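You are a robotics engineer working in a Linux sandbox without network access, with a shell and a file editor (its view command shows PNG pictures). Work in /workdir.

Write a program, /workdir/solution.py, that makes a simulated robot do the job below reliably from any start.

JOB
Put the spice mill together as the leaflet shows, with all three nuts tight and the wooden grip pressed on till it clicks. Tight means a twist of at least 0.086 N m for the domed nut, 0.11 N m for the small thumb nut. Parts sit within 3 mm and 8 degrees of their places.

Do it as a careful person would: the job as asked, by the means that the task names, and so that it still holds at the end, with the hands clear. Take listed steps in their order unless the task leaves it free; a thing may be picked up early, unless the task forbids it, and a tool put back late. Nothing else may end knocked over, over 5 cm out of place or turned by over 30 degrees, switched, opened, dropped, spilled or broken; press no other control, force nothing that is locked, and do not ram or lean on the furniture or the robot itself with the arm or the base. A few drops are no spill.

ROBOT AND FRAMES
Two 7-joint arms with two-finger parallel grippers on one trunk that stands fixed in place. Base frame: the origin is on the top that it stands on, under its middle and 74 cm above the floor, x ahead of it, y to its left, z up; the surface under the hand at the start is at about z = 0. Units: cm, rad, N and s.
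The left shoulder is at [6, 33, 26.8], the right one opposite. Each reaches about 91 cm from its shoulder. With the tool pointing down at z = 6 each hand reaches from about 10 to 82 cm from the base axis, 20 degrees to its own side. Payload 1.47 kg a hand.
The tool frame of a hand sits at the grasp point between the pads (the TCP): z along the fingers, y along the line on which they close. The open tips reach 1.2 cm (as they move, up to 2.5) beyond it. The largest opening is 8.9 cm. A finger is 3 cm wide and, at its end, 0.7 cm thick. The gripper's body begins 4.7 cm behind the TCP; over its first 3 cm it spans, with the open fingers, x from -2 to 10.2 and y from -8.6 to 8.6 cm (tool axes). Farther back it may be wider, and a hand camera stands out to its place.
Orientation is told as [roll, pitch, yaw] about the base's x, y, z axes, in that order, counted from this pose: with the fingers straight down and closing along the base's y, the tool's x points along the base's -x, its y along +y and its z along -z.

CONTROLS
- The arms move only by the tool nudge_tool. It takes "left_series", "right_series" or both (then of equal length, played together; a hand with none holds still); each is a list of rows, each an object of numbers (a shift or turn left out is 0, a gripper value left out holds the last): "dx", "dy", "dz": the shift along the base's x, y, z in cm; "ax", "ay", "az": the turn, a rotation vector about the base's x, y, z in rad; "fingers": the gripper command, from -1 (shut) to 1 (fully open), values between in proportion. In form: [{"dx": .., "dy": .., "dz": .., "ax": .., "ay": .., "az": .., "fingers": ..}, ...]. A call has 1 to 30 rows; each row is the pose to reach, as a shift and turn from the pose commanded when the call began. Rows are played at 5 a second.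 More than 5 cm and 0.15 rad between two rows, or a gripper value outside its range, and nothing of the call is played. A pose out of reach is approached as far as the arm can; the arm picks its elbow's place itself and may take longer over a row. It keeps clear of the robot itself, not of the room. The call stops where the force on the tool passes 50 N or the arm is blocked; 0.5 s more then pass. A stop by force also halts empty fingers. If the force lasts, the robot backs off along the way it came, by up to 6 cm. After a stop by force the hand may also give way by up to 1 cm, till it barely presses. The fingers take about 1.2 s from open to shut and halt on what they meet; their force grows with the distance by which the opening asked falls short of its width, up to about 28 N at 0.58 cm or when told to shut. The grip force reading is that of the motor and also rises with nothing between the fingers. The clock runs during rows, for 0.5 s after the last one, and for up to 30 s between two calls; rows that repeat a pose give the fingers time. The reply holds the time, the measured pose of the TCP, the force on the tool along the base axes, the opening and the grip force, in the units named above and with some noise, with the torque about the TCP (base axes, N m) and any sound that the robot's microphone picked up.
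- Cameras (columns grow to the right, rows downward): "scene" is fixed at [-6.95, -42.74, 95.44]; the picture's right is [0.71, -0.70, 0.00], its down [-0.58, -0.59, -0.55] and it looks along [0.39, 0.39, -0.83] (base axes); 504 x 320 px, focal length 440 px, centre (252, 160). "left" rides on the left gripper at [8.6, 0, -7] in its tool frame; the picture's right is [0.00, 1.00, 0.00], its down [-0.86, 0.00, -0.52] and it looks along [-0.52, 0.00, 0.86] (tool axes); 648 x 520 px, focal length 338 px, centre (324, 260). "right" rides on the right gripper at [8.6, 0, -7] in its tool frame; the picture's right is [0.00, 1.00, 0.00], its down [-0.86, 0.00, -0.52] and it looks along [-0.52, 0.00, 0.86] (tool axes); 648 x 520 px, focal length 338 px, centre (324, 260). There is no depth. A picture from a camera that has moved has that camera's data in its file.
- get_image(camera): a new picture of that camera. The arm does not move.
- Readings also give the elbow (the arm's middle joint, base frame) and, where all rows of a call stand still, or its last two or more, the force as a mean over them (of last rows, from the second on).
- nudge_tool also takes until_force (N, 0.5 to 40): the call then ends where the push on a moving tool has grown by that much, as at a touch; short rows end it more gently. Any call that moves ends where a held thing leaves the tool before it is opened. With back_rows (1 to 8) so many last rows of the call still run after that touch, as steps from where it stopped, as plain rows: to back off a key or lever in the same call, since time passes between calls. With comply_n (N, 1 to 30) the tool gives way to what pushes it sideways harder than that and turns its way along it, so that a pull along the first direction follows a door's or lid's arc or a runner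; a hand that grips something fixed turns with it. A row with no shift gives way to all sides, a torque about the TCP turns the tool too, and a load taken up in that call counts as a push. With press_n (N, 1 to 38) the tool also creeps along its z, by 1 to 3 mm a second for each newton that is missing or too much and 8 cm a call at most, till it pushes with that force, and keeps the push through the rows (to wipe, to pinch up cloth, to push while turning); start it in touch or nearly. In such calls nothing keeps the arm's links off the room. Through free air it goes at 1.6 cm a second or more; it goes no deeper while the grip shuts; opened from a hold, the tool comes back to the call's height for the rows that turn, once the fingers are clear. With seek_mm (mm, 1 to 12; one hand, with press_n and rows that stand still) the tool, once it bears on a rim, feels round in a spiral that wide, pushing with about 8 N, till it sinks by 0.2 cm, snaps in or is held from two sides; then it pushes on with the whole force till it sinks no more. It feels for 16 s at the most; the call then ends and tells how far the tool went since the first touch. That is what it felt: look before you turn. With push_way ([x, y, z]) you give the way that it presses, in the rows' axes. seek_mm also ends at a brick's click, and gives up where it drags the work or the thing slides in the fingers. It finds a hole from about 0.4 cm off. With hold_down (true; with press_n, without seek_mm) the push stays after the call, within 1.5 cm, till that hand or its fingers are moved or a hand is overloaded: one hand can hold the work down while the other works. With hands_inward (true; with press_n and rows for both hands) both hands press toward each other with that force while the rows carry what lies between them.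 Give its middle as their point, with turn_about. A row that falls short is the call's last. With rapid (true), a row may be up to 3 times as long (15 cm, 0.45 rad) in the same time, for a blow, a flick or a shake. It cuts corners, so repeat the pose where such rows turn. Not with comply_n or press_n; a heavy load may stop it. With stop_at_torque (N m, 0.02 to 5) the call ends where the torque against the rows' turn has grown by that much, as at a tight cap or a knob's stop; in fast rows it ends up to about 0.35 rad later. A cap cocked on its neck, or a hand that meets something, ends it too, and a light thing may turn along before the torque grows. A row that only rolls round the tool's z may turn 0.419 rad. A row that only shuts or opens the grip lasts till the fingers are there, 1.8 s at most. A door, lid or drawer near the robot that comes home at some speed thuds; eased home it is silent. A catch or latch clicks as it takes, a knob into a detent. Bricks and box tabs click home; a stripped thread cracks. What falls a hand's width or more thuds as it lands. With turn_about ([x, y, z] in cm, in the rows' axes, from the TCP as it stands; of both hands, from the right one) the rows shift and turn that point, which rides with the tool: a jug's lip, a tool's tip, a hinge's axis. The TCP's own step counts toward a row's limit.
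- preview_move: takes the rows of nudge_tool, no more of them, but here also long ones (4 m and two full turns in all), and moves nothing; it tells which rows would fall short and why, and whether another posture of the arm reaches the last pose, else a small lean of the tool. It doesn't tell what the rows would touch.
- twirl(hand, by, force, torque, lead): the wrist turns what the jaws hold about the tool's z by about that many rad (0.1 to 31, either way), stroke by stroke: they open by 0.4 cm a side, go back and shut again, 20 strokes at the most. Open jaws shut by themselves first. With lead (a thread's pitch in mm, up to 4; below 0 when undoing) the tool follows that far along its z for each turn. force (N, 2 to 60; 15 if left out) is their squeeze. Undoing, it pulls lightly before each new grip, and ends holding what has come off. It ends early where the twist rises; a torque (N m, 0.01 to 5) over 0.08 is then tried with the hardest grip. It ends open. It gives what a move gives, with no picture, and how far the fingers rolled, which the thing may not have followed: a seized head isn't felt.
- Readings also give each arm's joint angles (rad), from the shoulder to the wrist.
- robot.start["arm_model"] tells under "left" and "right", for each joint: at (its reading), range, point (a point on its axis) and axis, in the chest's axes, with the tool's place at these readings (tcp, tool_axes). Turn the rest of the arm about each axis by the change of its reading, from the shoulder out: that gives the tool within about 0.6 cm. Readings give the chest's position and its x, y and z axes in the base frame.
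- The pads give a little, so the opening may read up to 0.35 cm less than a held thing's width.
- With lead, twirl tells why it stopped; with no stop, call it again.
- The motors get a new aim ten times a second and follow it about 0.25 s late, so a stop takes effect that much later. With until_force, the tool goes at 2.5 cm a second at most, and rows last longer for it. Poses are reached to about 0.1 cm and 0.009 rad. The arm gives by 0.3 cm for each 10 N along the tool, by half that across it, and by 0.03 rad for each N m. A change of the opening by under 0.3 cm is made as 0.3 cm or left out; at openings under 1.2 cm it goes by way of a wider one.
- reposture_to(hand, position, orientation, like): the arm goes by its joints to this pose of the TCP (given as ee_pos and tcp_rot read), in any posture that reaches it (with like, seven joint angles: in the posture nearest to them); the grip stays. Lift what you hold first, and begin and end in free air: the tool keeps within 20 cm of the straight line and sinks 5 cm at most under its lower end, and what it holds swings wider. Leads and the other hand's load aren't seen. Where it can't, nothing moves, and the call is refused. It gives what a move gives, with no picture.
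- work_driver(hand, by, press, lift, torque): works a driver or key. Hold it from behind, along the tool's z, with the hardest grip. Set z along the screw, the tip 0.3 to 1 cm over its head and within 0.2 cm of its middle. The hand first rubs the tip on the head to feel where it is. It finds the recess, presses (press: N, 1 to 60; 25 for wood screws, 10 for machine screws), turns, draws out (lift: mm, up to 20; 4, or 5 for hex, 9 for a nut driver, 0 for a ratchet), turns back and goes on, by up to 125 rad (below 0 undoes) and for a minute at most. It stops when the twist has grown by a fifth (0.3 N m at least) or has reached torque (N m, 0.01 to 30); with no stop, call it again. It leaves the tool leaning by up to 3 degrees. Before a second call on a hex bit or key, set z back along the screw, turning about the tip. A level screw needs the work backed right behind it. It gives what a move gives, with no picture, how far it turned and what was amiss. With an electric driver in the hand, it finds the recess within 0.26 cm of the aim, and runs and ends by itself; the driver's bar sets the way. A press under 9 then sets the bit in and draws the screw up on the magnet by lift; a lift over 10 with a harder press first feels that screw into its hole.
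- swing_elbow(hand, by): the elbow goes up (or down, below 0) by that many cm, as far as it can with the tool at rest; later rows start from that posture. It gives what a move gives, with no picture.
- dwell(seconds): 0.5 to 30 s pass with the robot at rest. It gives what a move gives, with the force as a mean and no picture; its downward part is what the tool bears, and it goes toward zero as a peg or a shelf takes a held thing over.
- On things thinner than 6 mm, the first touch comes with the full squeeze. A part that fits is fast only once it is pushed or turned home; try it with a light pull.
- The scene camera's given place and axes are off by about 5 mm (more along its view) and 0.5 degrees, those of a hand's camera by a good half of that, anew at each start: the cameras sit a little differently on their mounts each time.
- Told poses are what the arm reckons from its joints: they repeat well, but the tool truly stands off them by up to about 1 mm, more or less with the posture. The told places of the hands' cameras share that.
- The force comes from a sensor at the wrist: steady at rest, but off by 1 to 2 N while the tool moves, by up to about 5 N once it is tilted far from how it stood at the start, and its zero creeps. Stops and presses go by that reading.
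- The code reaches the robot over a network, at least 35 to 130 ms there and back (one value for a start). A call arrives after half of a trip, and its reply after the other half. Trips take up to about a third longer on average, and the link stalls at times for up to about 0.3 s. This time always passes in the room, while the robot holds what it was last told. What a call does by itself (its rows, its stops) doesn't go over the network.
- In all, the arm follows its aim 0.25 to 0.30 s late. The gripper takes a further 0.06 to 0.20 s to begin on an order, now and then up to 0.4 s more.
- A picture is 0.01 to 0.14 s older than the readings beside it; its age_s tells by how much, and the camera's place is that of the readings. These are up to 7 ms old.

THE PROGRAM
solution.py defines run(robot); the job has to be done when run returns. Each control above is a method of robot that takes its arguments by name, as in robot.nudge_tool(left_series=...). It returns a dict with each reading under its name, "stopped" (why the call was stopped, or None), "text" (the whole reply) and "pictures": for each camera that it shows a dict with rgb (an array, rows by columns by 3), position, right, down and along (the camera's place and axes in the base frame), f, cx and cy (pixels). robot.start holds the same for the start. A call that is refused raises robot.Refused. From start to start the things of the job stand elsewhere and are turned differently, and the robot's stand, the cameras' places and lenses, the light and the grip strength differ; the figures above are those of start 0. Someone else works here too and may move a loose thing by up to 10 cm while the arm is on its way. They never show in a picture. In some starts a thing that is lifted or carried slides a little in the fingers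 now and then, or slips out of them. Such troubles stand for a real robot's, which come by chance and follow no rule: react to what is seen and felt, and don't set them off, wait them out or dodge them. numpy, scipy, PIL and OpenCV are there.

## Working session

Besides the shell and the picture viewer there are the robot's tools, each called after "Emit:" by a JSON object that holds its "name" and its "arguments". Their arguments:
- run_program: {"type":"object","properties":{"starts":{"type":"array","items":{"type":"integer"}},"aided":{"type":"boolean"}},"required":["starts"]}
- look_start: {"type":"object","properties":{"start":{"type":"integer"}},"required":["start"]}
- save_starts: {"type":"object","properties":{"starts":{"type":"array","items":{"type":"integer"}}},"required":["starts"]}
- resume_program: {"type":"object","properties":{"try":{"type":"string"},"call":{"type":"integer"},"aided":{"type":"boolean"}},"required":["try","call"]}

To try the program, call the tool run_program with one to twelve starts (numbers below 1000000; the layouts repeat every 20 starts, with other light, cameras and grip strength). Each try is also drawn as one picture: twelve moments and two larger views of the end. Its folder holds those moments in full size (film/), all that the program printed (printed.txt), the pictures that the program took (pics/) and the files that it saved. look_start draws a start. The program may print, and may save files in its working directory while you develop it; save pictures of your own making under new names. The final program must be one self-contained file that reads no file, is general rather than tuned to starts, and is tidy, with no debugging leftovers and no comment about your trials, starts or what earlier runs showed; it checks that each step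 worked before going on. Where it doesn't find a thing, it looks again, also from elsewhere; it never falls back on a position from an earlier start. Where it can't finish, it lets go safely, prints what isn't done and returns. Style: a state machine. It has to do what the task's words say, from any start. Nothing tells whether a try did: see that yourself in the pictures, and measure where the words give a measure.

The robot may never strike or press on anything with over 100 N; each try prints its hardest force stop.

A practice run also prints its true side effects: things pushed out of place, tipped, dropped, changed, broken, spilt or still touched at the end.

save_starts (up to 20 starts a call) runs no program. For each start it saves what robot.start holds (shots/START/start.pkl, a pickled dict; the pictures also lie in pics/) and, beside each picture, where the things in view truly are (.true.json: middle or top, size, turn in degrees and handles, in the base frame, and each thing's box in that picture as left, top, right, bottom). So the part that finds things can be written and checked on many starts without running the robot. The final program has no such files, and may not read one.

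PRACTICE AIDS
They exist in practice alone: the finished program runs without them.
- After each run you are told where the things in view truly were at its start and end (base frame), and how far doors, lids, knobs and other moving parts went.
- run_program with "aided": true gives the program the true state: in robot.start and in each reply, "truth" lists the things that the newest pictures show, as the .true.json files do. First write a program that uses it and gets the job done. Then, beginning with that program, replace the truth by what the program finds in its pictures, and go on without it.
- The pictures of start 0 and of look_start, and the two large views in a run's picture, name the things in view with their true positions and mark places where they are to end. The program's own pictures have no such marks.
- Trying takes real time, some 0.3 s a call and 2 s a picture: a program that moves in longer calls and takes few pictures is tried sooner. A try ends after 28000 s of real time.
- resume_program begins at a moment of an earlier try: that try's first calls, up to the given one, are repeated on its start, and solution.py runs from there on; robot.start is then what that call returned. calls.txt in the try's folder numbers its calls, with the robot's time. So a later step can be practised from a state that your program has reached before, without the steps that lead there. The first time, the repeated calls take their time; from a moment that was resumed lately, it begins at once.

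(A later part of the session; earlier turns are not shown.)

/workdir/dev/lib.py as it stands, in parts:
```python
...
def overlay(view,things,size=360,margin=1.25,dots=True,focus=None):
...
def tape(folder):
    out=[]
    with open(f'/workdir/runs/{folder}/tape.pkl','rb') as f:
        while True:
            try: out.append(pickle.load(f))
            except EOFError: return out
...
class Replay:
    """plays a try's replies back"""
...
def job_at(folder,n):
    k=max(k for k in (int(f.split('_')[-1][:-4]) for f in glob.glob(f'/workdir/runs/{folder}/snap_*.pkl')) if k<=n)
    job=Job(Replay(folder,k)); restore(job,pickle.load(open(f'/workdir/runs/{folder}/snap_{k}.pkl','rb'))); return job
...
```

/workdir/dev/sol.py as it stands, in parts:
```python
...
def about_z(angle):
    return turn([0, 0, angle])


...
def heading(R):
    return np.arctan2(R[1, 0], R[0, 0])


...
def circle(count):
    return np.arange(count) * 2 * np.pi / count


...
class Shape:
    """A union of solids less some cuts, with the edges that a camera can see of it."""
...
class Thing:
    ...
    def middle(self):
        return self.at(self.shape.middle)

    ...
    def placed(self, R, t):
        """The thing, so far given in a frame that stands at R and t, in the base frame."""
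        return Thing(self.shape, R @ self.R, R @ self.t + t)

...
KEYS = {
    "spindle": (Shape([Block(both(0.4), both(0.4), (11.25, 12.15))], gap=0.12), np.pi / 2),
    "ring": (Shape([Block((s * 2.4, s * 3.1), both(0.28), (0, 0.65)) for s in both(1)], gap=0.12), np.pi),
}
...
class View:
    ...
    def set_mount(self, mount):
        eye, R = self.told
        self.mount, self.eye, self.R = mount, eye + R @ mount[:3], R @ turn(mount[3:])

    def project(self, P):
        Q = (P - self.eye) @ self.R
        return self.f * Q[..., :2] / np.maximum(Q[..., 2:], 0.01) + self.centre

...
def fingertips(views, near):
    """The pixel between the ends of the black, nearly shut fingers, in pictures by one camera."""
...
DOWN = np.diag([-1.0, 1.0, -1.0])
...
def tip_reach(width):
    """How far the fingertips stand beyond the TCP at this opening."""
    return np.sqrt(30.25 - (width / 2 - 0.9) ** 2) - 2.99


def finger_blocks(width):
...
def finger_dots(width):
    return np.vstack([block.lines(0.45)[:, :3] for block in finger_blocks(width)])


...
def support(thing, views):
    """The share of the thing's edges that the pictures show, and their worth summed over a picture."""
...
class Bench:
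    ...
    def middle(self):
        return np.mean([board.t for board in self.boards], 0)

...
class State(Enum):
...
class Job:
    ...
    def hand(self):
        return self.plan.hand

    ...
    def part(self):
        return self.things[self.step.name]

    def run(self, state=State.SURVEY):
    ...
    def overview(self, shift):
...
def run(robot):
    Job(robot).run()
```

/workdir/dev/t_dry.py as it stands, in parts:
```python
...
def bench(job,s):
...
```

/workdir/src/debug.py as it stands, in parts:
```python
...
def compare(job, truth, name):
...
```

View /workdir/runs/034_start141/film.png

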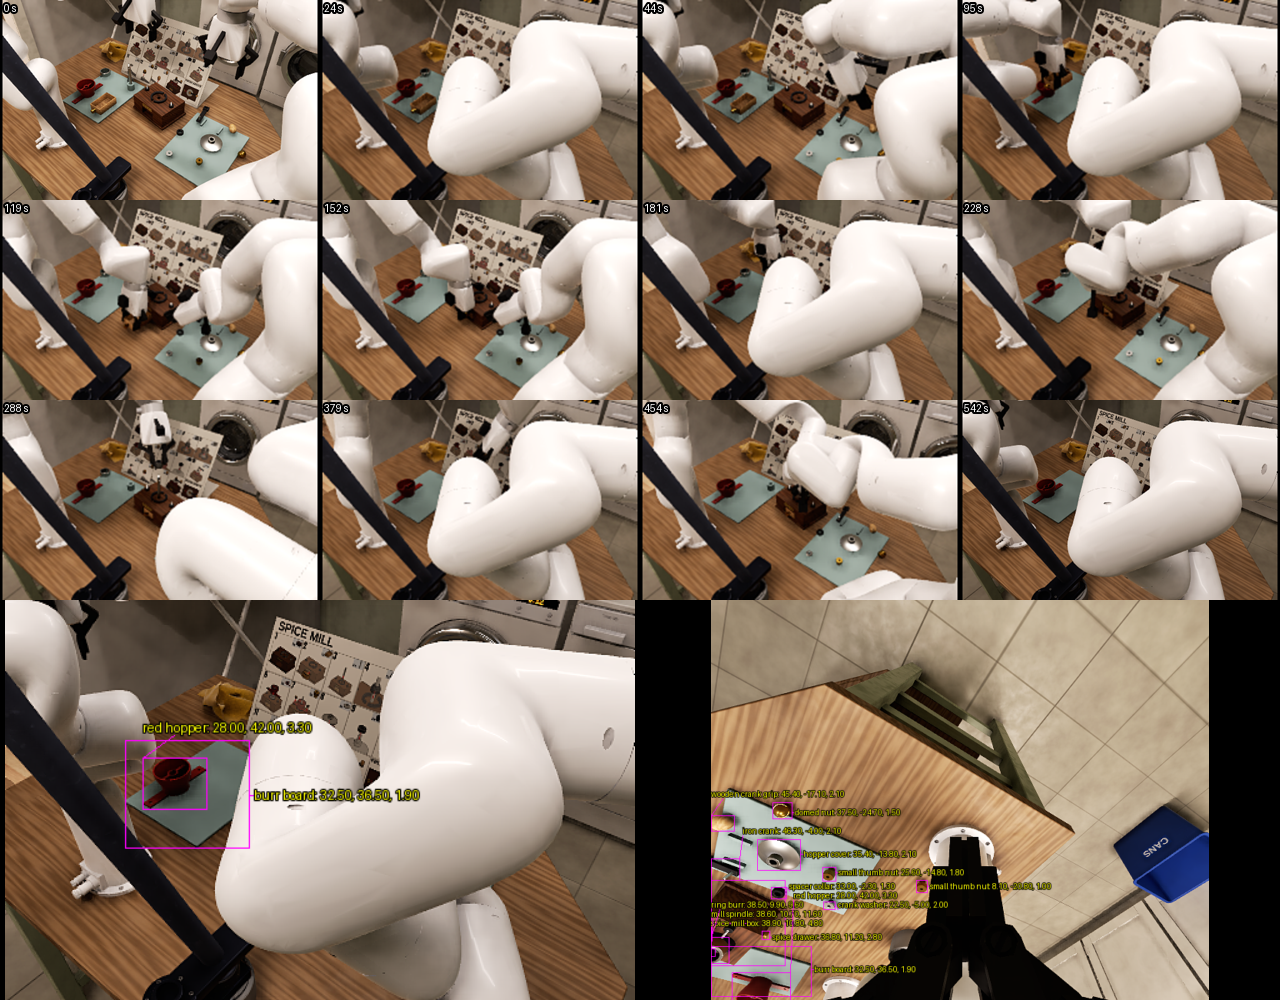

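```bash
cd /workdir/dev; export OMP_NUM_THREADS=1 OPENBLAS_NUM_THREADS=1; cat lib.py | head -80; cat t_meas.py; python - <<'EOF'
from lib import *
T=tape('034_start141')
for n in (228,229):
    e=[x for x in T if x[0]==n][0] if isinstance(T,list) else T[n]
    print(e[-1]['text'][:900]); print()
EOF
tail -12 ../runs/034_start141/log.txt | cut -c1-200
```

```text
import sys,time,pickle,json,glob; sys.path.insert(0,'/workdir/dev')
import build
exec(compile(build.source(),'/workdir/dev/sol.py','exec')); open('/workdir/dev/sol.py','w').write(build.source())
from data import survey as survey_data
from mont import mont
np.set_printoptions(precision=2,suppress=True,linewidth=200)
cv2.setNumThreads(1)
TRUE={'spice mill box':'box','spice drawer':'drawer','mill spindle':'spindle','cone burr':'cone','ring burr':'ring','red hopper':'hopper','hopper cover':'cover','spacer collar':'collar','iron crank':'crank','crank washer':'washer','small thumb nut':'thumb nut','domed nut':'domed nut','wooden crank grip':'grip','spice mill leaflet':'leaflet','burr board':'board','crank board':'board'}
def overlay(view,things,size=360,margin=1.25,dots=True,focus=None):
    if not isinstance(things,list): things=[things]
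    uv=view.project(focus if isinstance(focus,np.ndarray) else (focus or things[0]).skin)
    c=(uv.min(0)+uv.max(0))/2; s=size/((uv.max(0)-uv.min(0)).max()*margin)
    M=np.array([[-s,0,size/2+s*c[0]],[0,-s,size/2+s*c[1]]])
    im=cv2.warpAffine(view.rgb,M,(size,size),flags=cv2.INTER_CUBIC)[:,:,::-1].copy()
    if dots:
        for th in things:
            P,uv,n,l,co=outline(th,view)
            for p,e in zip(uv@M[:,:2].T+M[:,2],co):
                cv2.circle(im,tuple(np.round(p*16).astype(int)),14,(0,255,0) if e else (255,0,255),-1,cv2.LINE_AA,4)
    return im
def loadpic(f):
    p=json.load(open(f[:-4]+'.json')); p['rgb']=cv2.imread(f)[:,:,::-1].copy(); return p
S0=pickle.load(open('/workdir/shots/0/start.pkl','rb'))
CH={s:Chain(S0,s) for s in('left','right')}
def screens(l,side):
    out=[]
    for s in CH:
        R=from_angles(l[s+'_tcp_rot']); p=np.array(l[s+'_ee_pos']); w=l[s+'_grip_width']
        fb=finger_blocks(w); pb=palm_blocks(w); lb=CH[s].link_blocks(np.array(l[s+'_joint angles']))
        if s==side: out+=[Blocks(fb+pb[-4:],R,p,0.05),Blocks(lb[:2])]
        else: out+=[Blocks(fb+pb,R,p),Blocks(lb)]
    return out
def err(tr,kind,th):
    t=min((t for t in tr if TRUE.get(t['name'])==kind),key=lambda t:np.linalg.norm(np.array(t['centre'][:2])-th.middle[:2]))
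    return np.linalg.norm(np.array(t['centre'])-th.middle),t['tilt']
def tape(folder):
    out=[]
    with open(f'/workdir/runs/{folder}/tape.pkl','rb') as f:
        while True:
            try: out.append(pickle.load(f))
            except EOFError: return out
_dbg=open('/workdir/src/debug.py').read(); exec(_dbg[:_dbg.index('class Recorder')].replace('TRUE = ','_T = ')); exec(_dbg[_dbg.index('def compare'):_dbg.index('def instrument')])
class Replay:
    """plays a try's replies back"""
    class Refused(Exception): pass
    def __init__(s,folder,n):
        s.folder=folder; s.T={e[0]:e for e in tape(folder)}; s.n=n; s.start=S0; s.truth=[]
        fs=sorted(glob.glob(f'/workdir/runs/{folder}/pics/*.png'),key=lambda f:int(f.split('/')[-1].split('_')[0])); s.files=dict(zip([k for k in s.T if s.T[k][1]=='get_image'][::-1],fs[::-1]))
    def reply(s,n):
        r=dict(s.T[n][3])
        if s.T[n][1]=='get_image':
            side=s.T[n][2]['camera']; f=s.files[n]; assert side in f
            r['pictures']={side:{**r['pictures'][side],'rgb':cv2.imread(f)[:,:,::-1].copy()}}; s.truth=r.get('truth') or s.truth
        return r
    def __getattr__(s,ctl):
        def call(**a):
            s.n+=1
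            if s.n not in s.T or s.T[s.n][1]!=ctl: raise EOFError(f'diverged at {s.n}')
            if 'refused' in s.T[s.n][3]: raise s.Refused(s.T[s.n][3]['refused'])
            return s.reply(s.n)
        return call
def job_at(folder,n):
    k=max(k for k in (int(f.split('_')[-1][:-4]) for f in glob.glob(f'/workdir/runs/{folder}/snap_*.pkl')) if k<=n)
    job=Job(Replay(folder,k)); restore(job,pickle.load(open(f'/workdir/runs/{folder}/snap_{k}.pkl','rb'))); return job
def view_at(job,n):
    r=job.rig.robot; k=n
    while r.T[k][1]=='get_image' or 'refused' in r.T[k][3]: k-=1
    job.rig.reply=r.T[k][3]
    for h in job.rig.hands: h.read()
    r.n=n-1; return (job.left if r.T[n][2]['camera']=='left' else job.right).picture()
def pics_in(job,a,b): return [n for n in range(a,b+1) if job.rig.robot.T[n][1]=='get_image']
"""replay a try and show the fits after each measure between two calls: folder from to"""
from lib import *
folder,a,b=sys.argv[1],int(sys.argv[2]),int(sys.argv[3])
job=job_at(folder,a); r=job.rig.robot; ims=[]
old=job.measure
def measure(views):
    try: old(views)
    finally:
        if r.n>=a:
            sp=job.things.get('spindle'); bx=job.bench.box; tr={TRUE.get(t['name']):t for t in r.truth}
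            print(r.n,compare(job,r.truth,job.step.name),'| box',bx.middle[:2]-tr['box']['centre'][:2],round(np.degrees(heading(bx.R)),1),tr['box']['yaw']+90,'| top-box',(sp.at([0,0,13.3])-bx.t)[:2],'foot',(sp.t-bx.t)[:2],'true mid',np.subtract(tr['spindle']['centre'],tr['box']['centre'])[:2] if 'spindle' in tr else '',round(support(sp,views)[0],2))
            foc=job.part.middle+np.array(list(product((-1,1),repeat=3)))*max(job.part.shape.radius*.7,2)-[0,0,1]
            ims.extend(overlay(v,[job.part,sp,bx],focus=foc,size=420,margin=1) for v in views)
        if r.n>=b: raise EOFError
job.measure=measure
try: job.run(State.NEXT_PART)
except EOFError as e: print(e)
ims=ims[-8:]
cv2.imwrite('/workdir/m1.png',np.vstack([np.hstack(ims[k::2]) for k in (0,1)]))
clock: 481.2
left_ee_pos: [38.54, 11.04, 13.21]
left_tcp_rot: [-0.005, -0.591, 1.44]
left_ft_force: [0.1, -0.3, -1.5]
left_ft_torque: [0.09, 0.01, -0.01]
left_grip_width: 4.46
left_gripper_force: 23.8
left_joint angles: [-0.005, 0.255, 0.89, 2.143, -0.625, 1.353, -0.49]
left_elbow: [16.59, 29.01, 54.31]
right_ee_pos: [27.16, 2.02, 33.32]
right_tcp_rot: [0.004, -0.831, 0.698]
right_ft_force: [0.5, 0.2, -0.7]
right_ft_torque: [0.03, -0.01, 0.05]
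right_grip_width: 0.0
right_gripper_force: 20.1
right_joint angles: [1.169, -0.742, -0.059, 2.688, -0.73, 0.517, -2.213]
right_elbow: [0.11, -47.8, 51.9]
right hand out of reach, approached as far as the arm can: row 3 (row 3: the arm would meet the other arm; short by 0.7 cm and 0.0 rad)
right joints allow a turn about the tool's z of: [0.0, -1.047]
chest position: [-0.0, -0.01, 26.8]
chest axes: [[1.0, 0.0, 0.0], [0.0, 1.0, 0.0], [0.0, 0.0, 1.0]]

clock: 482.1
left_ee_pos: [38.54, 11.04, 13.21]
left_tcp_rot: [-0.005, -0.591, 1.44]
left_ft_force: [0.1, -0.2, -1.5]
left_ft_torque: [0.08, 0.02, 0.0]
left_grip_width: 4.46
left_gripper_force: 23.5
left_joint angles: [-0.005, 0.257, 0.89, 2.143, -0.625, 1.353, -0.49]
left_elbow: [16.59, 29.01, 54.31]
right_ee_pos: [27.17, 2.02, 33.28]
right_tcp_rot: [0.002, -0.831, 0.698]
right_ft_force: [0.4, 0.3, -0.7]
right_ft_torque: [0.02, -0.02, 0.03]
right_grip_width: 0.0
right_gripper_force: 20.1
right_joint angles: [1.168, -0.742, -0.059, 2.688, -0.731, 0.517, -2.213]
right_elbow: [-0.01, -47.8, 51.89]
right hand out of reach, approached as far as the arm can: row 1 (row 1: the arm would meet the other arm; short by 0.7 cm and 0.0 rad)
right joints allow a turn about the tool's z of: [0.0, -1.047]
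chest position: [-0.0, -0.01, 26.8]
chest axes: [[1.0, 0.0, 0.0], [0.0, 1.0, 0.0], [0.0, 0.0, 1.0]

    267 r 3 until_force=20 p 27.17,2.02,33.29 r 0.00,-0.83,0.70 w 0.00 F 0.7,0.1,-0.7 Tz 0.060
  => TROUBLE the right arm fell short cpu 0.1 ring at [38.67 11.24 10.73] tilt 0 yaw 169
[267 528s] SET_DOWN ring
    268 r 3 until_force=20 p 27.17,2.02,33.29 r 0.00,-0.83,0.70 w 0.00 F 0.7,0.1,-0.8 Tz 0.070
    269 r 3 until_force=20 p 27.17,2.02,33.29 r 0.00,-0.83,0.70 w 0.00 F 0.7,0.1,-0.6 Tz 0.060
  => TROUBLE the right arm fell short cpu 0.0 ring at [38.67 11.24 10.73] tilt 0 yaw 169
    270 l 30 until_force=3 p 38.65,11.08,12.25 r -0.01,-0.59,1.44 w 4.46 F 0.2,-0.5,0.3 Tz 0.000 STOP stopped in row 5 (left hand): the force on the tool changed 
    271 l 2  p 38.56,11.03,12.28 r -0.01,-0.59,1.44 w 5.69 F 0.2,-0.4,0.4 Tz 0.020
    272 l 9  p 38.56,11.04,28.01 r -0.01,-0.59,1.44 w 5.69 F -0.3,-0.3,0.2 Tz -0.040
    273 l reposture_to  p 19.99,55.00,31.97 r 0.00,-0.00,-2.15 w 5.69 F 0.3,-0.9,0.4 Tz 0.000
    274 r reposture_to  p 40.95,-37.01,31.74 r 0.43,-0.16,-1.86 w 0.00 F -0.1,0.0,0.5 Tz 0.000
    275 r reposture_to  p 19.95,-54.97,32.03 r -0.01,-0.00,2.15 w 0.00 F -0.1,-0.5,0.3 Tz -0.010
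```

```bash
cd /workdir/dev; export OMP_NUM_THREADS=1 OPENBLAS_NUM_THREADS=1; cat > t_ring.py <<'EOF'
from lib import *
folder,a,b=sys.argv[1],int(sys.argv[2]),int(sys.argv[3])
job=job_at(folder,a); r=job.rig.robot; ims=[]
old=job.measure
def measure(views):
    try: old(views)
    finally:
        if r.n>=a:
            sp=job.things.get('spindle'); bx=job.bench.box
            print(r.n,compare(job,[],job.step.name),'box',bx.middle[:2],round(np.degrees(heading(bx.R)),1),round(support(job.part,views)[0],2), 'in hand',np.degrees(heading(job.part.R)-heading(job.hand.R@DOWN)).round())
            if job.step.name=='ring':
                key,period=KEYS['ring']; ang=np.arange(-0.5,0.5,0.1/period)*period
                print('   ',' '.join('%.1f'%support(Thing(key,job.part.R@about_z(x),job.part.t),views)[1] for x in ang))
            foc=job.part.middle+np.array(list(product((-1,1),repeat=3)))*max(job.part.shape.radius*.8,2)-[0,0,1]
            ims.extend(overlay(v,[job.part,sp,bx],focus=foc,size=420,margin=1) for v in views)
        if r.n>=b: raise EOFError
job.measure=measure
try: job.run(State.NEXT_PART)
except EOFError as e: print(e)
ims=ims[-8:]
cv2.imwrite('/workdir/m1.png',np.vstack([np.hstack(ims[k::2]) for k in (0,1)]))
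EOF
timeout 300 python t_ring.py 034_start141 178 195 | cut -c1-200
```

```text
180 ring at [38.38 11.34 22.87] tilt 0 yaw 171 box [38.42 11.47] -10.4 0.54 in hand 46.0
    -0.7 -0.6 -0.6 -0.5 -0.4 -0.5 -0.4 -0.5 -0.5 -0.6 -0.6 -0.5 -0.3 -0.3 -0.0 0.1 0.5 0.3 -0.1 -0.3 -0.5 -0.6 -0.5 -0.4 -0.4 -0.4 -0.6 -0.7 -0.7 -0.7 -0.6 -0.6
184 ring at [38.54 11.52 19.84] tilt 0 yaw 170 box [38.45 11.48] -10.4 0.49 in hand 45.0
    -0.5 -0.5 -0.3 -0.7 -0.7 -0.6 -0.5 -0.5 -0.5 -0.6 -0.7 -0.8 -0.6 -0.5 0.2 0.3 0.5 0.2 -0.2 -0.3 -0.4 -0.5 -0.4 -0.4 -0.4 -0.5 -0.5 -0.7 -0.7 -0.7 -0.4 -0.5
192 ring at [38.35 11.56 10.9 ] tilt 0 yaw 172 box [38.47 11.49] -10.8 0.48 in hand 48.0
    -0.5 -0.5 -0.6 -0.5 -0.3 -0.4 -0.5 -0.5 -0.5 -0.6 -0.7 -0.6 -0.5 -0.4 -0.0 0.0 0.3 0.2 -0.1 -0.2 -0.4 -0.3 -0.3 -0.3 -0.2 -0.1 -0.3 -0.2 -0.4 -0.5 -0.5 -0.5
195 ring at [38.41 11.45 10.75] tilt 0 yaw 169 box [38.47 11.48] -10.7 0.47 in hand 49.0
    -0.5 -0.5 -0.6 -0.5 -0.6 -0.4 -0.4 -0.5 -0.5 -0.4 -0.5 -0.5 -0.6 -0.5 -0.1 0.1 0.3 0.2 -0.2 -0.3 -0.3 -0.3 -0.2 -0.2 -0.2 -0.2 -0.3 -0.4 -0.5 -0.4 -0.5 -0.6
```

View /workdir/m1.png

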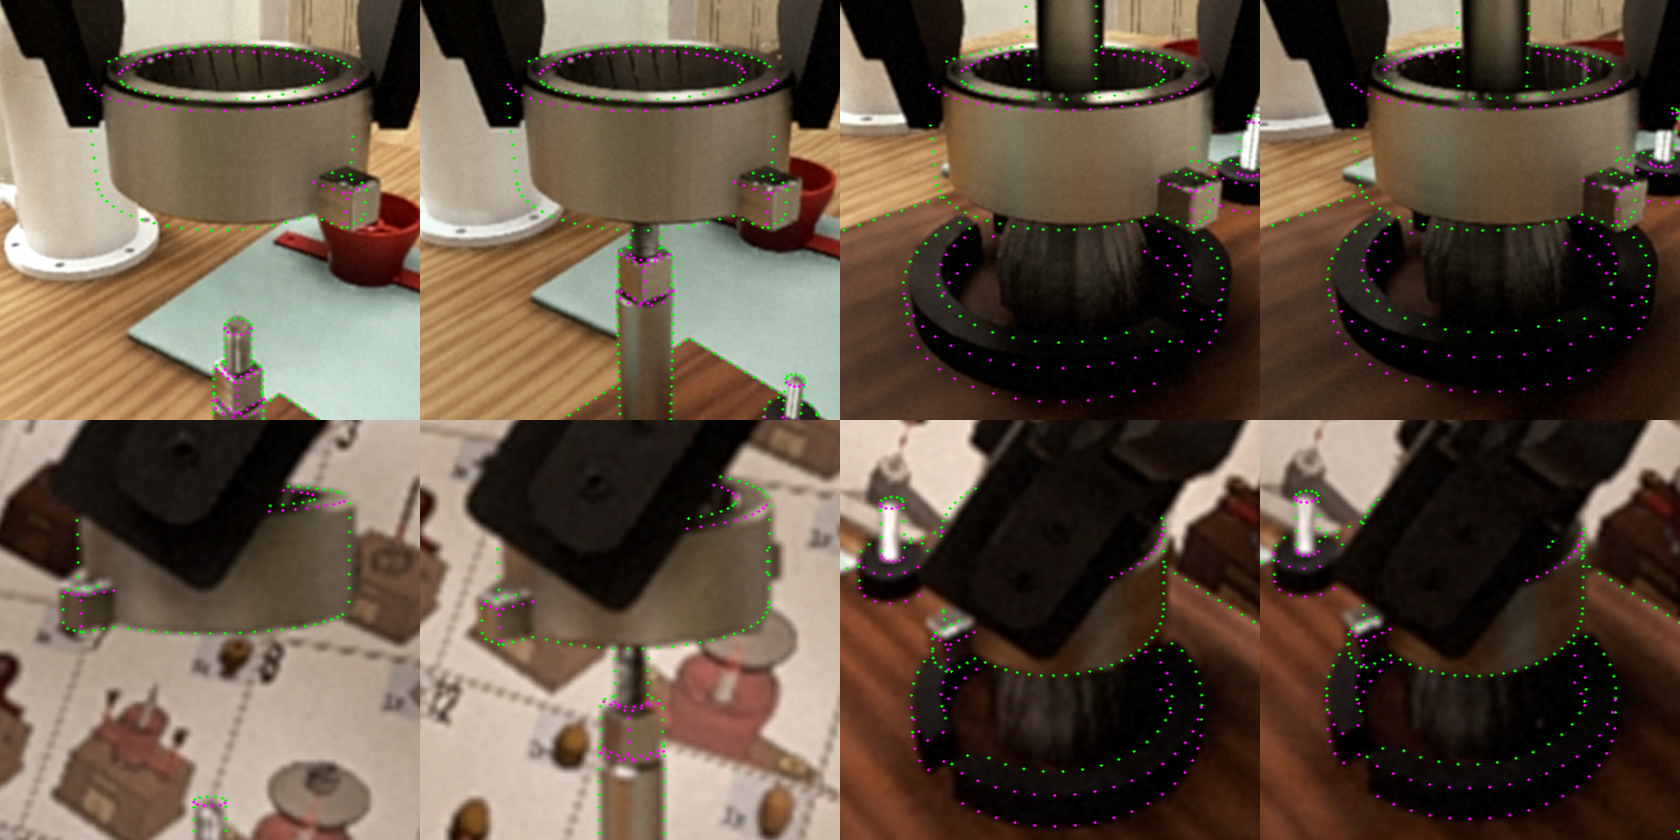

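```bash
cd /workdir; cat src/30_vision.py; cat dev/t_survey.py
```

```text
# ---------------------------------------------------------------- pictures and fits

class View:
    """One picture with its camera, and the robot's body and the known things that may be in the way."""

    def __init__(self, picture, side, mount, body, things):
        self.side, self.rgb, self.body, self.things = side, picture["rgb"], body, things
        self.told = np.array(picture["position"], float), np.array([picture[k] for k in ("right", "down", "along")], float).T
        self.f, self.centre = picture["f"], np.array([picture["cx"], picture["cy"]]) - 0.5
        self.tone = cv2.GaussianBlur(np.sqrt(self.rgb.astype(np.float32) + 6), (0, 0), 0.7)
        self.set_mount(mount)

    def set_mount(self, mount):
        eye, R = self.told
        self.mount, self.eye, self.R = mount, eye + R @ mount[:3], R @ turn(mount[3:])

    def project(self, P):
        Q = (P - self.eye) @ self.R
        return self.f * Q[..., :2] / np.maximum(Q[..., 2:], 0.01) + self.centre

    def rays(self, uv):
        flat = (uv - self.centre) / self.f
        return np.concatenate([flat, np.ones(flat.shape[:-1] + (1,))], -1) @ self.R.T

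    def sees(self, P, shape=None):
        seen = (np.abs(self.project(P) - self.centre) < self.centre - 4).all(1)
        seen[seen] = in_sight(P[seen], self.eye, self.body, self.things, shape)
        return seen

    def colours(self, P, shape=None):
        """Logarithms of red, green and blue at those of the points that are in sight."""
        P = P[self.sees(P, shape)]
        return np.log(sample(self.rgb, self.project(P)[None])[0] + 8.0) if len(P) else np.zeros((0, 3))

    @cached_property
    def edgels(self):
        """The picture's edge pixels: their rays, the directions of the edges on a level plane, their strengths."""
        gx, gy = (cv2.Sobel(self.tone, cv2.CV_32F, *d, scale=0.125) for d in ((1, 0), (0, 1)))
        v, u = np.nonzero(cv2.Canny((200 * gx).astype(np.int16), (200 * gy).astype(np.int16), 25, 25, L2gradient=True))
        gx, gy = gx[v, u], gy[v, u]
        across = 0.5 * np.arctan2(2 * (gx * gy).sum(1), (gx ** 2 - gy ** 2).sum(1))
        power = (gx ** 2 + gy ** 2).sum(1)
        return np.c_[u, v], np.c_[-np.sin(across), np.cos(across)], power / (power + 0.6)


def in_sight(P, eye, body, things, shape):
    """Which points, lying on the given shape, are hidden neither by the robot nor by other things."""
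    seen = np.ones(len(P), bool)
    for screen in [*body, *(thing for thing in things.values() if thing.shape is not shape)]:
        if seen.any():
            seen[seen] = ~screen.hides(P[seen], eye)
    return seen


def sample(image, uv):
    uv = uv.astype(np.float32)
    return cv2.remap(image, uv[..., 0], uv[..., 1], cv2.INTER_LINEAR, borderMode=cv2.BORDER_REPLICATE)


def edges_seen(thing, view):
    """The thing's edges that a picture shows, in its own frame, with their lengths as seen."""
    eye = thing.own(view.eye)
    P, along, out, length, contour = thing.shape.edges(eye)
    seen = np.sqrt(np.maximum(1 - (along * unit(P - eye)).sum(1) ** 2, 0))
    keep = (seen > 0.25) & view.sees(thing.at(P + 0.05 * out), thing.shape)
    return P[keep], along[keep], out[keep], (length * seen)[keep], contour[keep]


def outline(thing, view, edges=None):
    """The thing's edges in a picture: points, pixels, outward normals, lengths as seen, and which are contours."""
    P, along, out, length, contour = edges or edges_seen(thing, view)
    P, along, out = thing.at(P), along @ thing.R.T, out @ thing.R.T
    uv = view.project(P)
    normal = unit((view.project(P + 0.01 * along) - uv)[:, ::-1] * [1, -1])
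    normal *= np.where(((view.project(P + 0.01 * out) - uv) * normal).sum(1) < 0, -1, 1)[:, None]
    return P, uv, normal, length, contour


def matches(thing, view, edges, span):
    """For each edge: its point, pixels moved per cm, the distance to the picture's edge, and a weight."""
    P, uv, normal, length, contour = outline(thing, view, edges)
    if len(P) < 3:
        return np.zeros((0, 8))
    s = np.arange(-span - 1, span + 1.01, 0.5)
    profile = sample(view.tone, uv[:, None] + normal[:, None] * s[:, None])
    slope, s = np.linalg.norm(profile[:, 2:] - profile[:, :-2], axis=2), s[1:-1]
    peak = (slope[:, 1:-1] >= slope[:, :-2]) & (slope[:, 1:-1] > slope[:, 2:])
    merit = peak * np.sqrt(slope[:, 1:-1]) * np.exp(-0.5 * (s[1:-1] / (0.8 * span)) ** 2)
    i, k, found = np.arange(len(P)), merit.argmax(1) + 1, merit.max(1) > 0
    before, top, after = slope[i, k - 1], slope[i, k], slope[i, k + 1]
    offset = s[k] + 0.25 * (before - after) / np.minimum(before - 2 * top + after, -1e-6)
    weight = 4 * length * np.where(contour, 1, 0.6) * top ** 2 / (top ** 2 + 0.6)
    Q = (P - view.eye) @ view.R
    gain = (np.c_[normal, -(normal * Q[:, :2]).sum(1) / Q[:, 2]] * view.f / Q[:, 2:]) @ view.R.T
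    return np.c_[P, gain, offset, weight][found]


def solve(J, offset, weight, span, stiffness, pull):
    x = np.zeros(J.shape[1])
    for scale in (1.0, 0.6, 0.35, 0.35):
        w = weight / (1 + ((offset - J @ x) / (scale * max(span, 2))) ** 2) ** 2
        x = np.linalg.solve(stiffness + (J.T * w) @ J, (J.T * w) @ offset - stiffness @ pull)
    return x


# Ties hold a fit to where it began: one over the variances of its shift and its turn.
FREE = np.diag([0.5, 0.5, 0.5, 1, 1, 1]) ** 2
LEVEL = np.diag([0.5, 0.5, 300, 3000, 3000, 1]) ** 2
STANDING = np.diag([1, 1, 30, 50, 50, 300]) ** 2
SHIFT_ONLY = np.diag([1, 1, 300, 3000, 3000, 3000]) ** 2

# How far a fitted part may shift and turn at its foot, against the box.
LOOSE_SPINDLE, HELD_SPINDLE = (0.04, 0.04, 0.03, 0.02, 0.02, 0.003), (0.04, 0.04, 0.03, 0.004, 0.004, 0.003)
SWINGING = (0.06, 0.06, 0.1, 0.05, 0.05, 0.3)

# How a camera's mount shifts its line of sight at the fingertips, where the line is well known.
AT_TIPS = np.array([[1, 0, 0, 0, 12, -1.4], [0, 1, -0.115, -12.2, 0, 0]])
UNKNOWN_MOUNT = np.diag([3, 3, 3, 200, 200, 200]) ** 2 + 300 ** 2 * AT_TIPS.T @ AT_TIPS
KNOWN_MOUNT = np.diag([30, 30, 30, 400, 400, 400]) ** 2 + 300 ** 2 * AT_TIPS.T @ AT_TIPS


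def fingertips(views, near):
    """The pixel between the ends of the black, nearly shut fingers, in pictures by one camera."""
    u, v = near.astype(int) - (50, 35)
    light = np.median([view.tone[v:v + 80, u:u + 100].mean(2) for view in views], 0)
    black, bright = np.percentile(light, [5, 70])
    dark = np.clip(2 - 3 * (light - black) / (bright - black), 0, 1)
    top = np.clip((dark.sum(1) > 15).argmax(), 4, 55)
    rows, columns = dark[top - 4:top + 6].sum(1), dark[top + 5:top + 25].sum(0)
    return np.array([u + columns @ np.arange(100) / columns.sum(), v + top + 5.5 - rows.sum() / rows[-1]])


def grip_tie(closing, axis, free_spin, free_pivot):
    """A held part may shift a little between the pads, and perhaps spin or pivot on them, but stays square to them."""
    frame = np.array([closing, np.cross(closing, axis), axis])
    turns = [10 if free_pivot else 1500, 1500, 10 if free_spin else 1500]
    return block_diag(14 ** 2 * np.eye(3), frame.T @ np.diag(turns) ** 2 @ frame)


def jointed(base, parts, plays):
    """One tie for a level base and for parts that have some play on it."""
    rows = np.zeros((len(parts), 6, len(parts) + 1, 6))
    for k, (part, play) in enumerate(zip(parts, plays)):
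        for column, thing, sign in ((0, base, -1), (k + 1, part, 1)):
            rows[k, :, column] = np.eye(6)
            rows[k, :3, column, 3:] = np.cross(np.eye(3), part.t - thing.middle).T
            rows[k, :, column] *= sign / np.array(play)[:, None]
    rows = rows.reshape(-1, 6 * len(parts) + 6)
    return rows.T @ rows + block_diag(LEVEL, np.zeros((len(rows), len(rows))))


def adjust(things, ties, views, spans, mount_tie=None):
    """Moves things onto their edges in the pictures. With a tie for the cameras' mounts, these give way too."""
    sides = sorted({view.side for view in views}) if mount_tie is not None else []
    stiffness, first = block_diag(*ties, *[mount_tie] * len(sides)), things
    drift = np.zeros((len(sides), 6))
    for k, span in enumerate(spans):
        if k % 3 == 0:
            pairs = [(i, view, edges_seen(thing, view)) for i, thing in enumerate(things) for view in views]
        rows = []
        for i, view, edges in pairs:
            M = matches(things[i], view, edges, span)
            P, gain, J = M[:, :3], M[:, 3:6], np.zeros((len(M), len(things) + len(sides), 6))
            J[:, i] = np.c_[gain, np.cross(P - things[i].middle, gain)]
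            if sides:
                J[:, len(things) + sides.index(view.side)] = -np.c_[gain @ view.R, np.cross(P - view.eye, gain) @ view.R]
            rows.append(np.c_[J.reshape(len(M), len(stiffness)), M[:, 6:]])
        A = np.vstack(rows)
        pull = [np.r_[a.middle - b.middle, turn_vector(a.R @ b.R.T)] for a, b in zip(things, first)]
        x = solve(A[:, :-2], A[:, -2], A[:, -1], span, stiffness, np.concatenate([*pull, *drift])).reshape(-1, 6)
        things = [thing.moved(step[:3], turn(step[3:])) for thing, step in zip(things, x)]
        drift += x[len(things):]
        for view in views if sides else []:
            view.set_mount(view.mount + x[len(things) + sides.index(view.side)])
    return things


def refine(thing, views, spans=(5, 3, 2, 1.5), tie=FREE):
    return adjust([thing], [tie], views, spans)[0]


from lib import *
def truth_of(r):
    truth=[]
    for e in list(r.T.values())[:45]:
        for t in e[3].get('truth') or []:
            if not any(o['name']==t['name'] and np.allclose(o['centre'],t['centre'],atol=0.3) for o in truth): truth.append(t)
    return truth
if __name__=='__main__':
  for folder in sys.argv[1:]:
    r=Replay(folder,0); r.start=r.T[0][3]; job=Job(r); job.visits[State.SURVEY]=1; t0=time.time(); merits={}
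    orig=job.bench.candidates
    def cand(kind,*a):
        f=orig(kind,*a); merits.setdefault(kind,[]).append(round(float(f[0][0]),2) if f else None); return f
    job.bench.candidates=cand
    try: st=job.survey()
    except EOFError as e: print(folder,e); continue
    tr=truth_of(r); out=[]
    for n,k in KIND.items():
        if n not in job.things: out.append(n+' MISSING'); continue
        e,tt=err(tr,k,job.things[n]); out+=[f'{n} ERR{e:.1f}']*bool(e>.7)
    print(folder,round(time.time()-t0),out,{k:v for k,v in merits.items() if len(v)>1},flush=True)
```

```bash
cd /workdir/dev; export OMP_NUM_THREADS=1 OPENBLAS_NUM_THREADS=1; cat > t_tips.py <<'EOF'
"""fingertip calibration: where the final mount puts the tips against the median picture"""
from lib import *
ims=[]
for folder in sys.argv[1:]:
    r=Replay(folder,0); r.start=r.T[0][3]; job=Job(r)
    snap=pickle.load(open(sorted(glob.glob(f'/workdir/runs/{folder}/snap_*.pkl'),key=lambda f:int(f.split('_')[-1][:-4]))[0],'rb'))
    def mk(hand,old,m):
        def f(views):
            P=hand.p+hand.R@[1.29,0,tip_reach(hand.width)]
            told=views[-1].project(P); seen=fingertips(views,told)
            v=views[-1]; m0=v.mount; v.set_mount(m); fin=v.project(P); v.set_mount(m0)
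            u0,v0=told.astype(int)-(50,35)
            im=np.median([w.rgb[v0:v0+80,u0:u0+100] for w in views],0).astype(np.uint8)[:,:,::-1]
            im=cv2.resize(im,None,fx=2.6,fy=2.6,interpolation=cv2.INTER_CUBIC)
            for q,c in((told,(255,0,0)),(seen,(0,255,0)),(fin,(0,0,255))): cv2.circle(im,tuple(((q-(u0,v0)+.5)*2.6).astype(int)),2,c,-1)
            cv2.putText(im,folder[-3:]+hand.side[0],(2,14),0,.5,(0,255,255)); ims.append(im)
            print(folder,hand.side,len(views),'w %.2f'%hand.width,'miss',(told-seen)*12/v.f,'final',(fin-seen)*12/v.f,'mount',np.round(m*[1,1,1,100,100,100],2))
            old(views)
        return f
    for h,m in zip(job.rig.hands,snap['mounts']): h.sight_in=mk(h,h.sight_in,m)
    try: job.overview(0)
    except EOFError as e: print(folder,e)
while len(ims)%6: ims.append(ims[0]*0)
cv2.imwrite('/workdir/m1.png',np.vstack([np.hstack(ims[k:k+6]) for k in range(0,len(ims),6)]))
EOF
timeout 500 python t_tips.py $(cd ../runs; ls -d 034_*) | cut -c1-200
```

```text
034_start140 left 6 w 0.55 miss [-0.21  0.  ] final [-0.  0.] mount [-0.21 -0.02  0.3  -0.51  0.02  0.02]
034_start140 right 6 w 0.41 miss [0.05 0.2 ] final [0. 0.] mount [ 0.06  0.16 -0.42  0.05 -0.11  0.12]
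034_start141 left 6 w 0.58 miss [-0.39  0.1 ] final [-0.01  0.  ] mount [-0.41  0.07 -0.12 -0.15  0.25 -0.53]
034_start141 right 6 w 0.50 miss [-0.22 -0.38] final [0.01 0.01] mount [-0.2  -0.39  0.27 -0.31 -0.14  0.35]
034_start142 left 6 w 0.56 miss [-0.15  0.14] final [-0.01  0.01] mount [-0.1   0.14 -0.67  0.68 -0.36 -0.05]
034_start142 right 6 w 0.41 miss [ 0.16 -0.14] final [-0. -0.] mount [ 0.15 -0.16 -0.28  0.09  0.08  0.22]
034_start143 left 6 w 0.51 miss [0.13 0.2 ] final [-0.  0.] mount [ 0.07  0.21 -0.33  0.33  0.56  0.34]
034_start143 right 6 w 0.55 miss [-0.14  0.12] final [ 0. -0.] mount [-0.16  0.17  0.02  0.39  0.14 -0.28]
034_start144 left 6 w 0.56 miss [-0.23 -0.09] final [-0.    0.01] mount [-0.26 -0.02  0.36  0.32  0.32  0.23]
034_start144 right 6 w 0.53 miss [-0.09  0.06] final [-0.  0.] mount [-0.01 -0.04 -0.68 -0.16 -0.63  0.15]
034_start145 left 6 w 0.44 miss [0.17 0.01] final [ 0.01 -0.  ] mount [ 0.21  0.08  0.27  0.23 -0.46 -0.32]
034_start145 right 6 w 0.53 miss [0.16 0.03] final [-0.  0.] mount [ 0.15  0.01 -0.05 -0.12  0.12  0.16]
034_start146 left 6 w 0.52 miss [-0.17 -0.09] final [-0.  0.] mount [-0.25 -0.07  0.12  0.06  0.83  0.68]
034_start146 right 6 w 0.52 miss [ 0.12 -0.02] final [ 0. -0.] mount [ 0.16 -0.08 -0.33 -0.2  -0.38 -0.04]
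034_start147 left 6 w 0.53 miss [-0.08 -0.06] final [-0.  0.] mount [-0.06 -0.11 -0.6   0.2  -0.15 -0.22]
034_start147 right 6 w 0.53 miss [-0.16 -0.24] final [0.   0.01] mount [-0.18 -0.24  0.33 -0.34  0.25  0.13]
034_start148 left 6 w 0.55 miss [-0.03 -0.2 ] final [-0. -0.] mount [ 0.03 -0.21  0.12 -0.23 -0.42  0.47]
034_start148 right 6 w 0.51 miss [-0.06  0.02] final [0. 0.] mount [-0.02 -0.05 -0.08 -0.46 -0.39 -0.12]
034_start149 left 6 w 0.42 miss [0.13 0.1 ] final [-0. -0.] mount [ 0.11  0.01  0.22 -0.88  0.19  0.48]
034_start149 right 6 w 0.57 miss [0.06 0.04] final [ 0. -0.] mount [ 0.05 -0.04 -0.68 -0.06  0.01  0.1 ]
034_start150 left 6 w 0.48 miss [0.23 0.14] final [-0.  0.] mount [0.22 0.24 0.2  0.64 0.08 0.08]
034_start150 right 6 w 0.54 miss [-0.25  0.13] final [-0.02  0.  ] mount [-0.3   0.02 -0.66 -0.29  0.43  0.14]
034_start151 left 6 w 0.41 miss [-0.03  0.19] final [-0.  0.] mount [-0.03  0.23 -0.12  0.43  0.11  0.43]
034_start151 right 6 w 0.56 miss [ 0.17 -0.01] final [0. 0.] mount [ 0.22 -0.1  -0.23 -0.51 -0.39 -0.16]
```

View /workdir/m1.png

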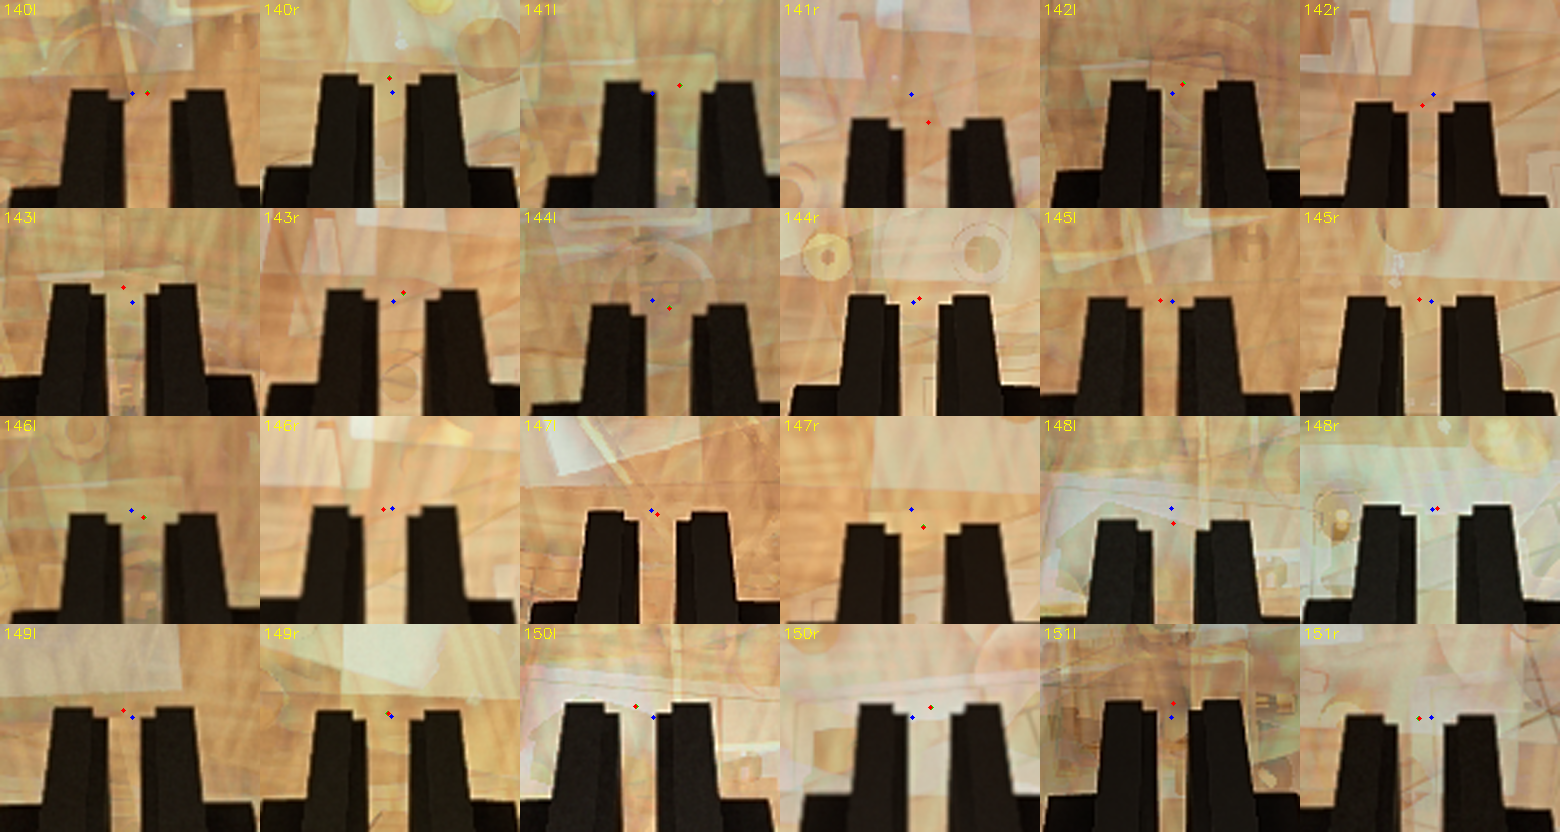

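```bash
cd /workdir/dev; export OMP_NUM_THREADS=1 OPENBLAS_NUM_THREADS=1; cat > t_ring2.py <<'EOF'
from lib import *
folder,a,b=sys.argv[1],int(sys.argv[2]),int(sys.argv[3])
job=job_at(folder,a); r=job.rig.robot; ims=[]
old=job.measure
def measure(views):
    h=job.hand
    if r.n>=a:
        g=h.load.anchor.placed(h.R,h.p); print(r.n,'anchor',h.load.anchor.middle,'thing',h.load.thing.middle,'w',h.width,[round(support(g,[v])[0],2) for v in views],[v.mount for v in views])
        foc=g.middle+np.array(list(product((-1,1),repeat=3)))*max(g.shape.radius*.9,2)
        fing=Thing(Shape(finger_blocks(h.width)),h.R,h.p)
        for v in views:
            im=overlay(v,[g],focus=foc,size=500,margin=1)
            uv=v.project(foc); c=(uv.min(0)+uv.max(0))/2; s=500/((uv.max(0)-uv.min(0)).max())
            for p in v.project(finger_dots(h.width)@h.R.T+h.p): cv2.circle(im,tuple((250-s*(p-c)).astype(int)),1,(0,255,255),-1)
            ims.append(im)
    try: old(views)
    finally:
        if r.n>=a: print('   after',h.load.thing.middle,[round(support(job.part,[v])[0],2) for v in views],[v.mount for v in views])
        if r.n>=b: raise EOFError
job.measure=measure
try: job.run(State.NEXT_PART)
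except EOFError as e: print(e)
ims=ims[-6:]
cv2.imwrite('/workdir/m1.png',np.vstack([np.hstack(ims[k::2]) for k in (0,1)]))
EOF
timeout 300 python t_ring2.py 034_start141 178 192 | cut -c1-260
```

```text
180 anchor [1.2  0.   2.19] thing [1.2  0.   2.19] w 4.75 [np.float64(0.48), np.float64(0.52)] [array([-0.41,  0.07, -0.12, -0.  ,  0.  , -0.01]), array([-0.2 , -0.39,  0.27, -0.  , -0.  ,  0.  ])]
   after [1.25 0.07 2.1 ] [np.float64(0.49), np.float64(0.61)] [array([-0.42,  0.08, -0.12, -0.  ,  0.  ,  0.  ]), array([-0.22, -0.44,  0.32, -0.01,  0.  ,  0.  ])]
184 anchor [1.2  0.   2.19] thing [1.25 0.07 2.1 ] w 4.75 [np.float64(0.52), np.float64(0.33)] [array([-0.41,  0.07, -0.12, -0.  ,  0.  , -0.01]), array([-0.2 , -0.39,  0.27, -0.  , -0.  ,  0.  ])]
   after [1.31 0.06 2.1 ] [np.float64(0.49), np.float64(0.5)] [array([-0.43,  0.08, -0.12, -0.  ,  0.  , -0.  ]), array([-0.21, -0.45,  0.33, -0.01, -0.  ,  0.  ])]
192 anchor [1.2  0.   2.19] thing [1.31 0.06 2.1 ] w 4.75 [np.float64(0.41), np.float64(0.36)] [array([-0.41,  0.07, -0.12, -0.  ,  0.  , -0.01]), array([-0.2 , -0.39,  0.27, -0.  , -0.  ,  0.  ])]
   after [1.23 0.03 2.1 ] [np.float64(0.44), np.float64(0.53)] [array([-0.41,  0.07, -0.09, -0.  ,  0.  , -0.01]), array([-0.2 , -0.45,  0.33, -0.01, -0.  ,  0.  ])]
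```

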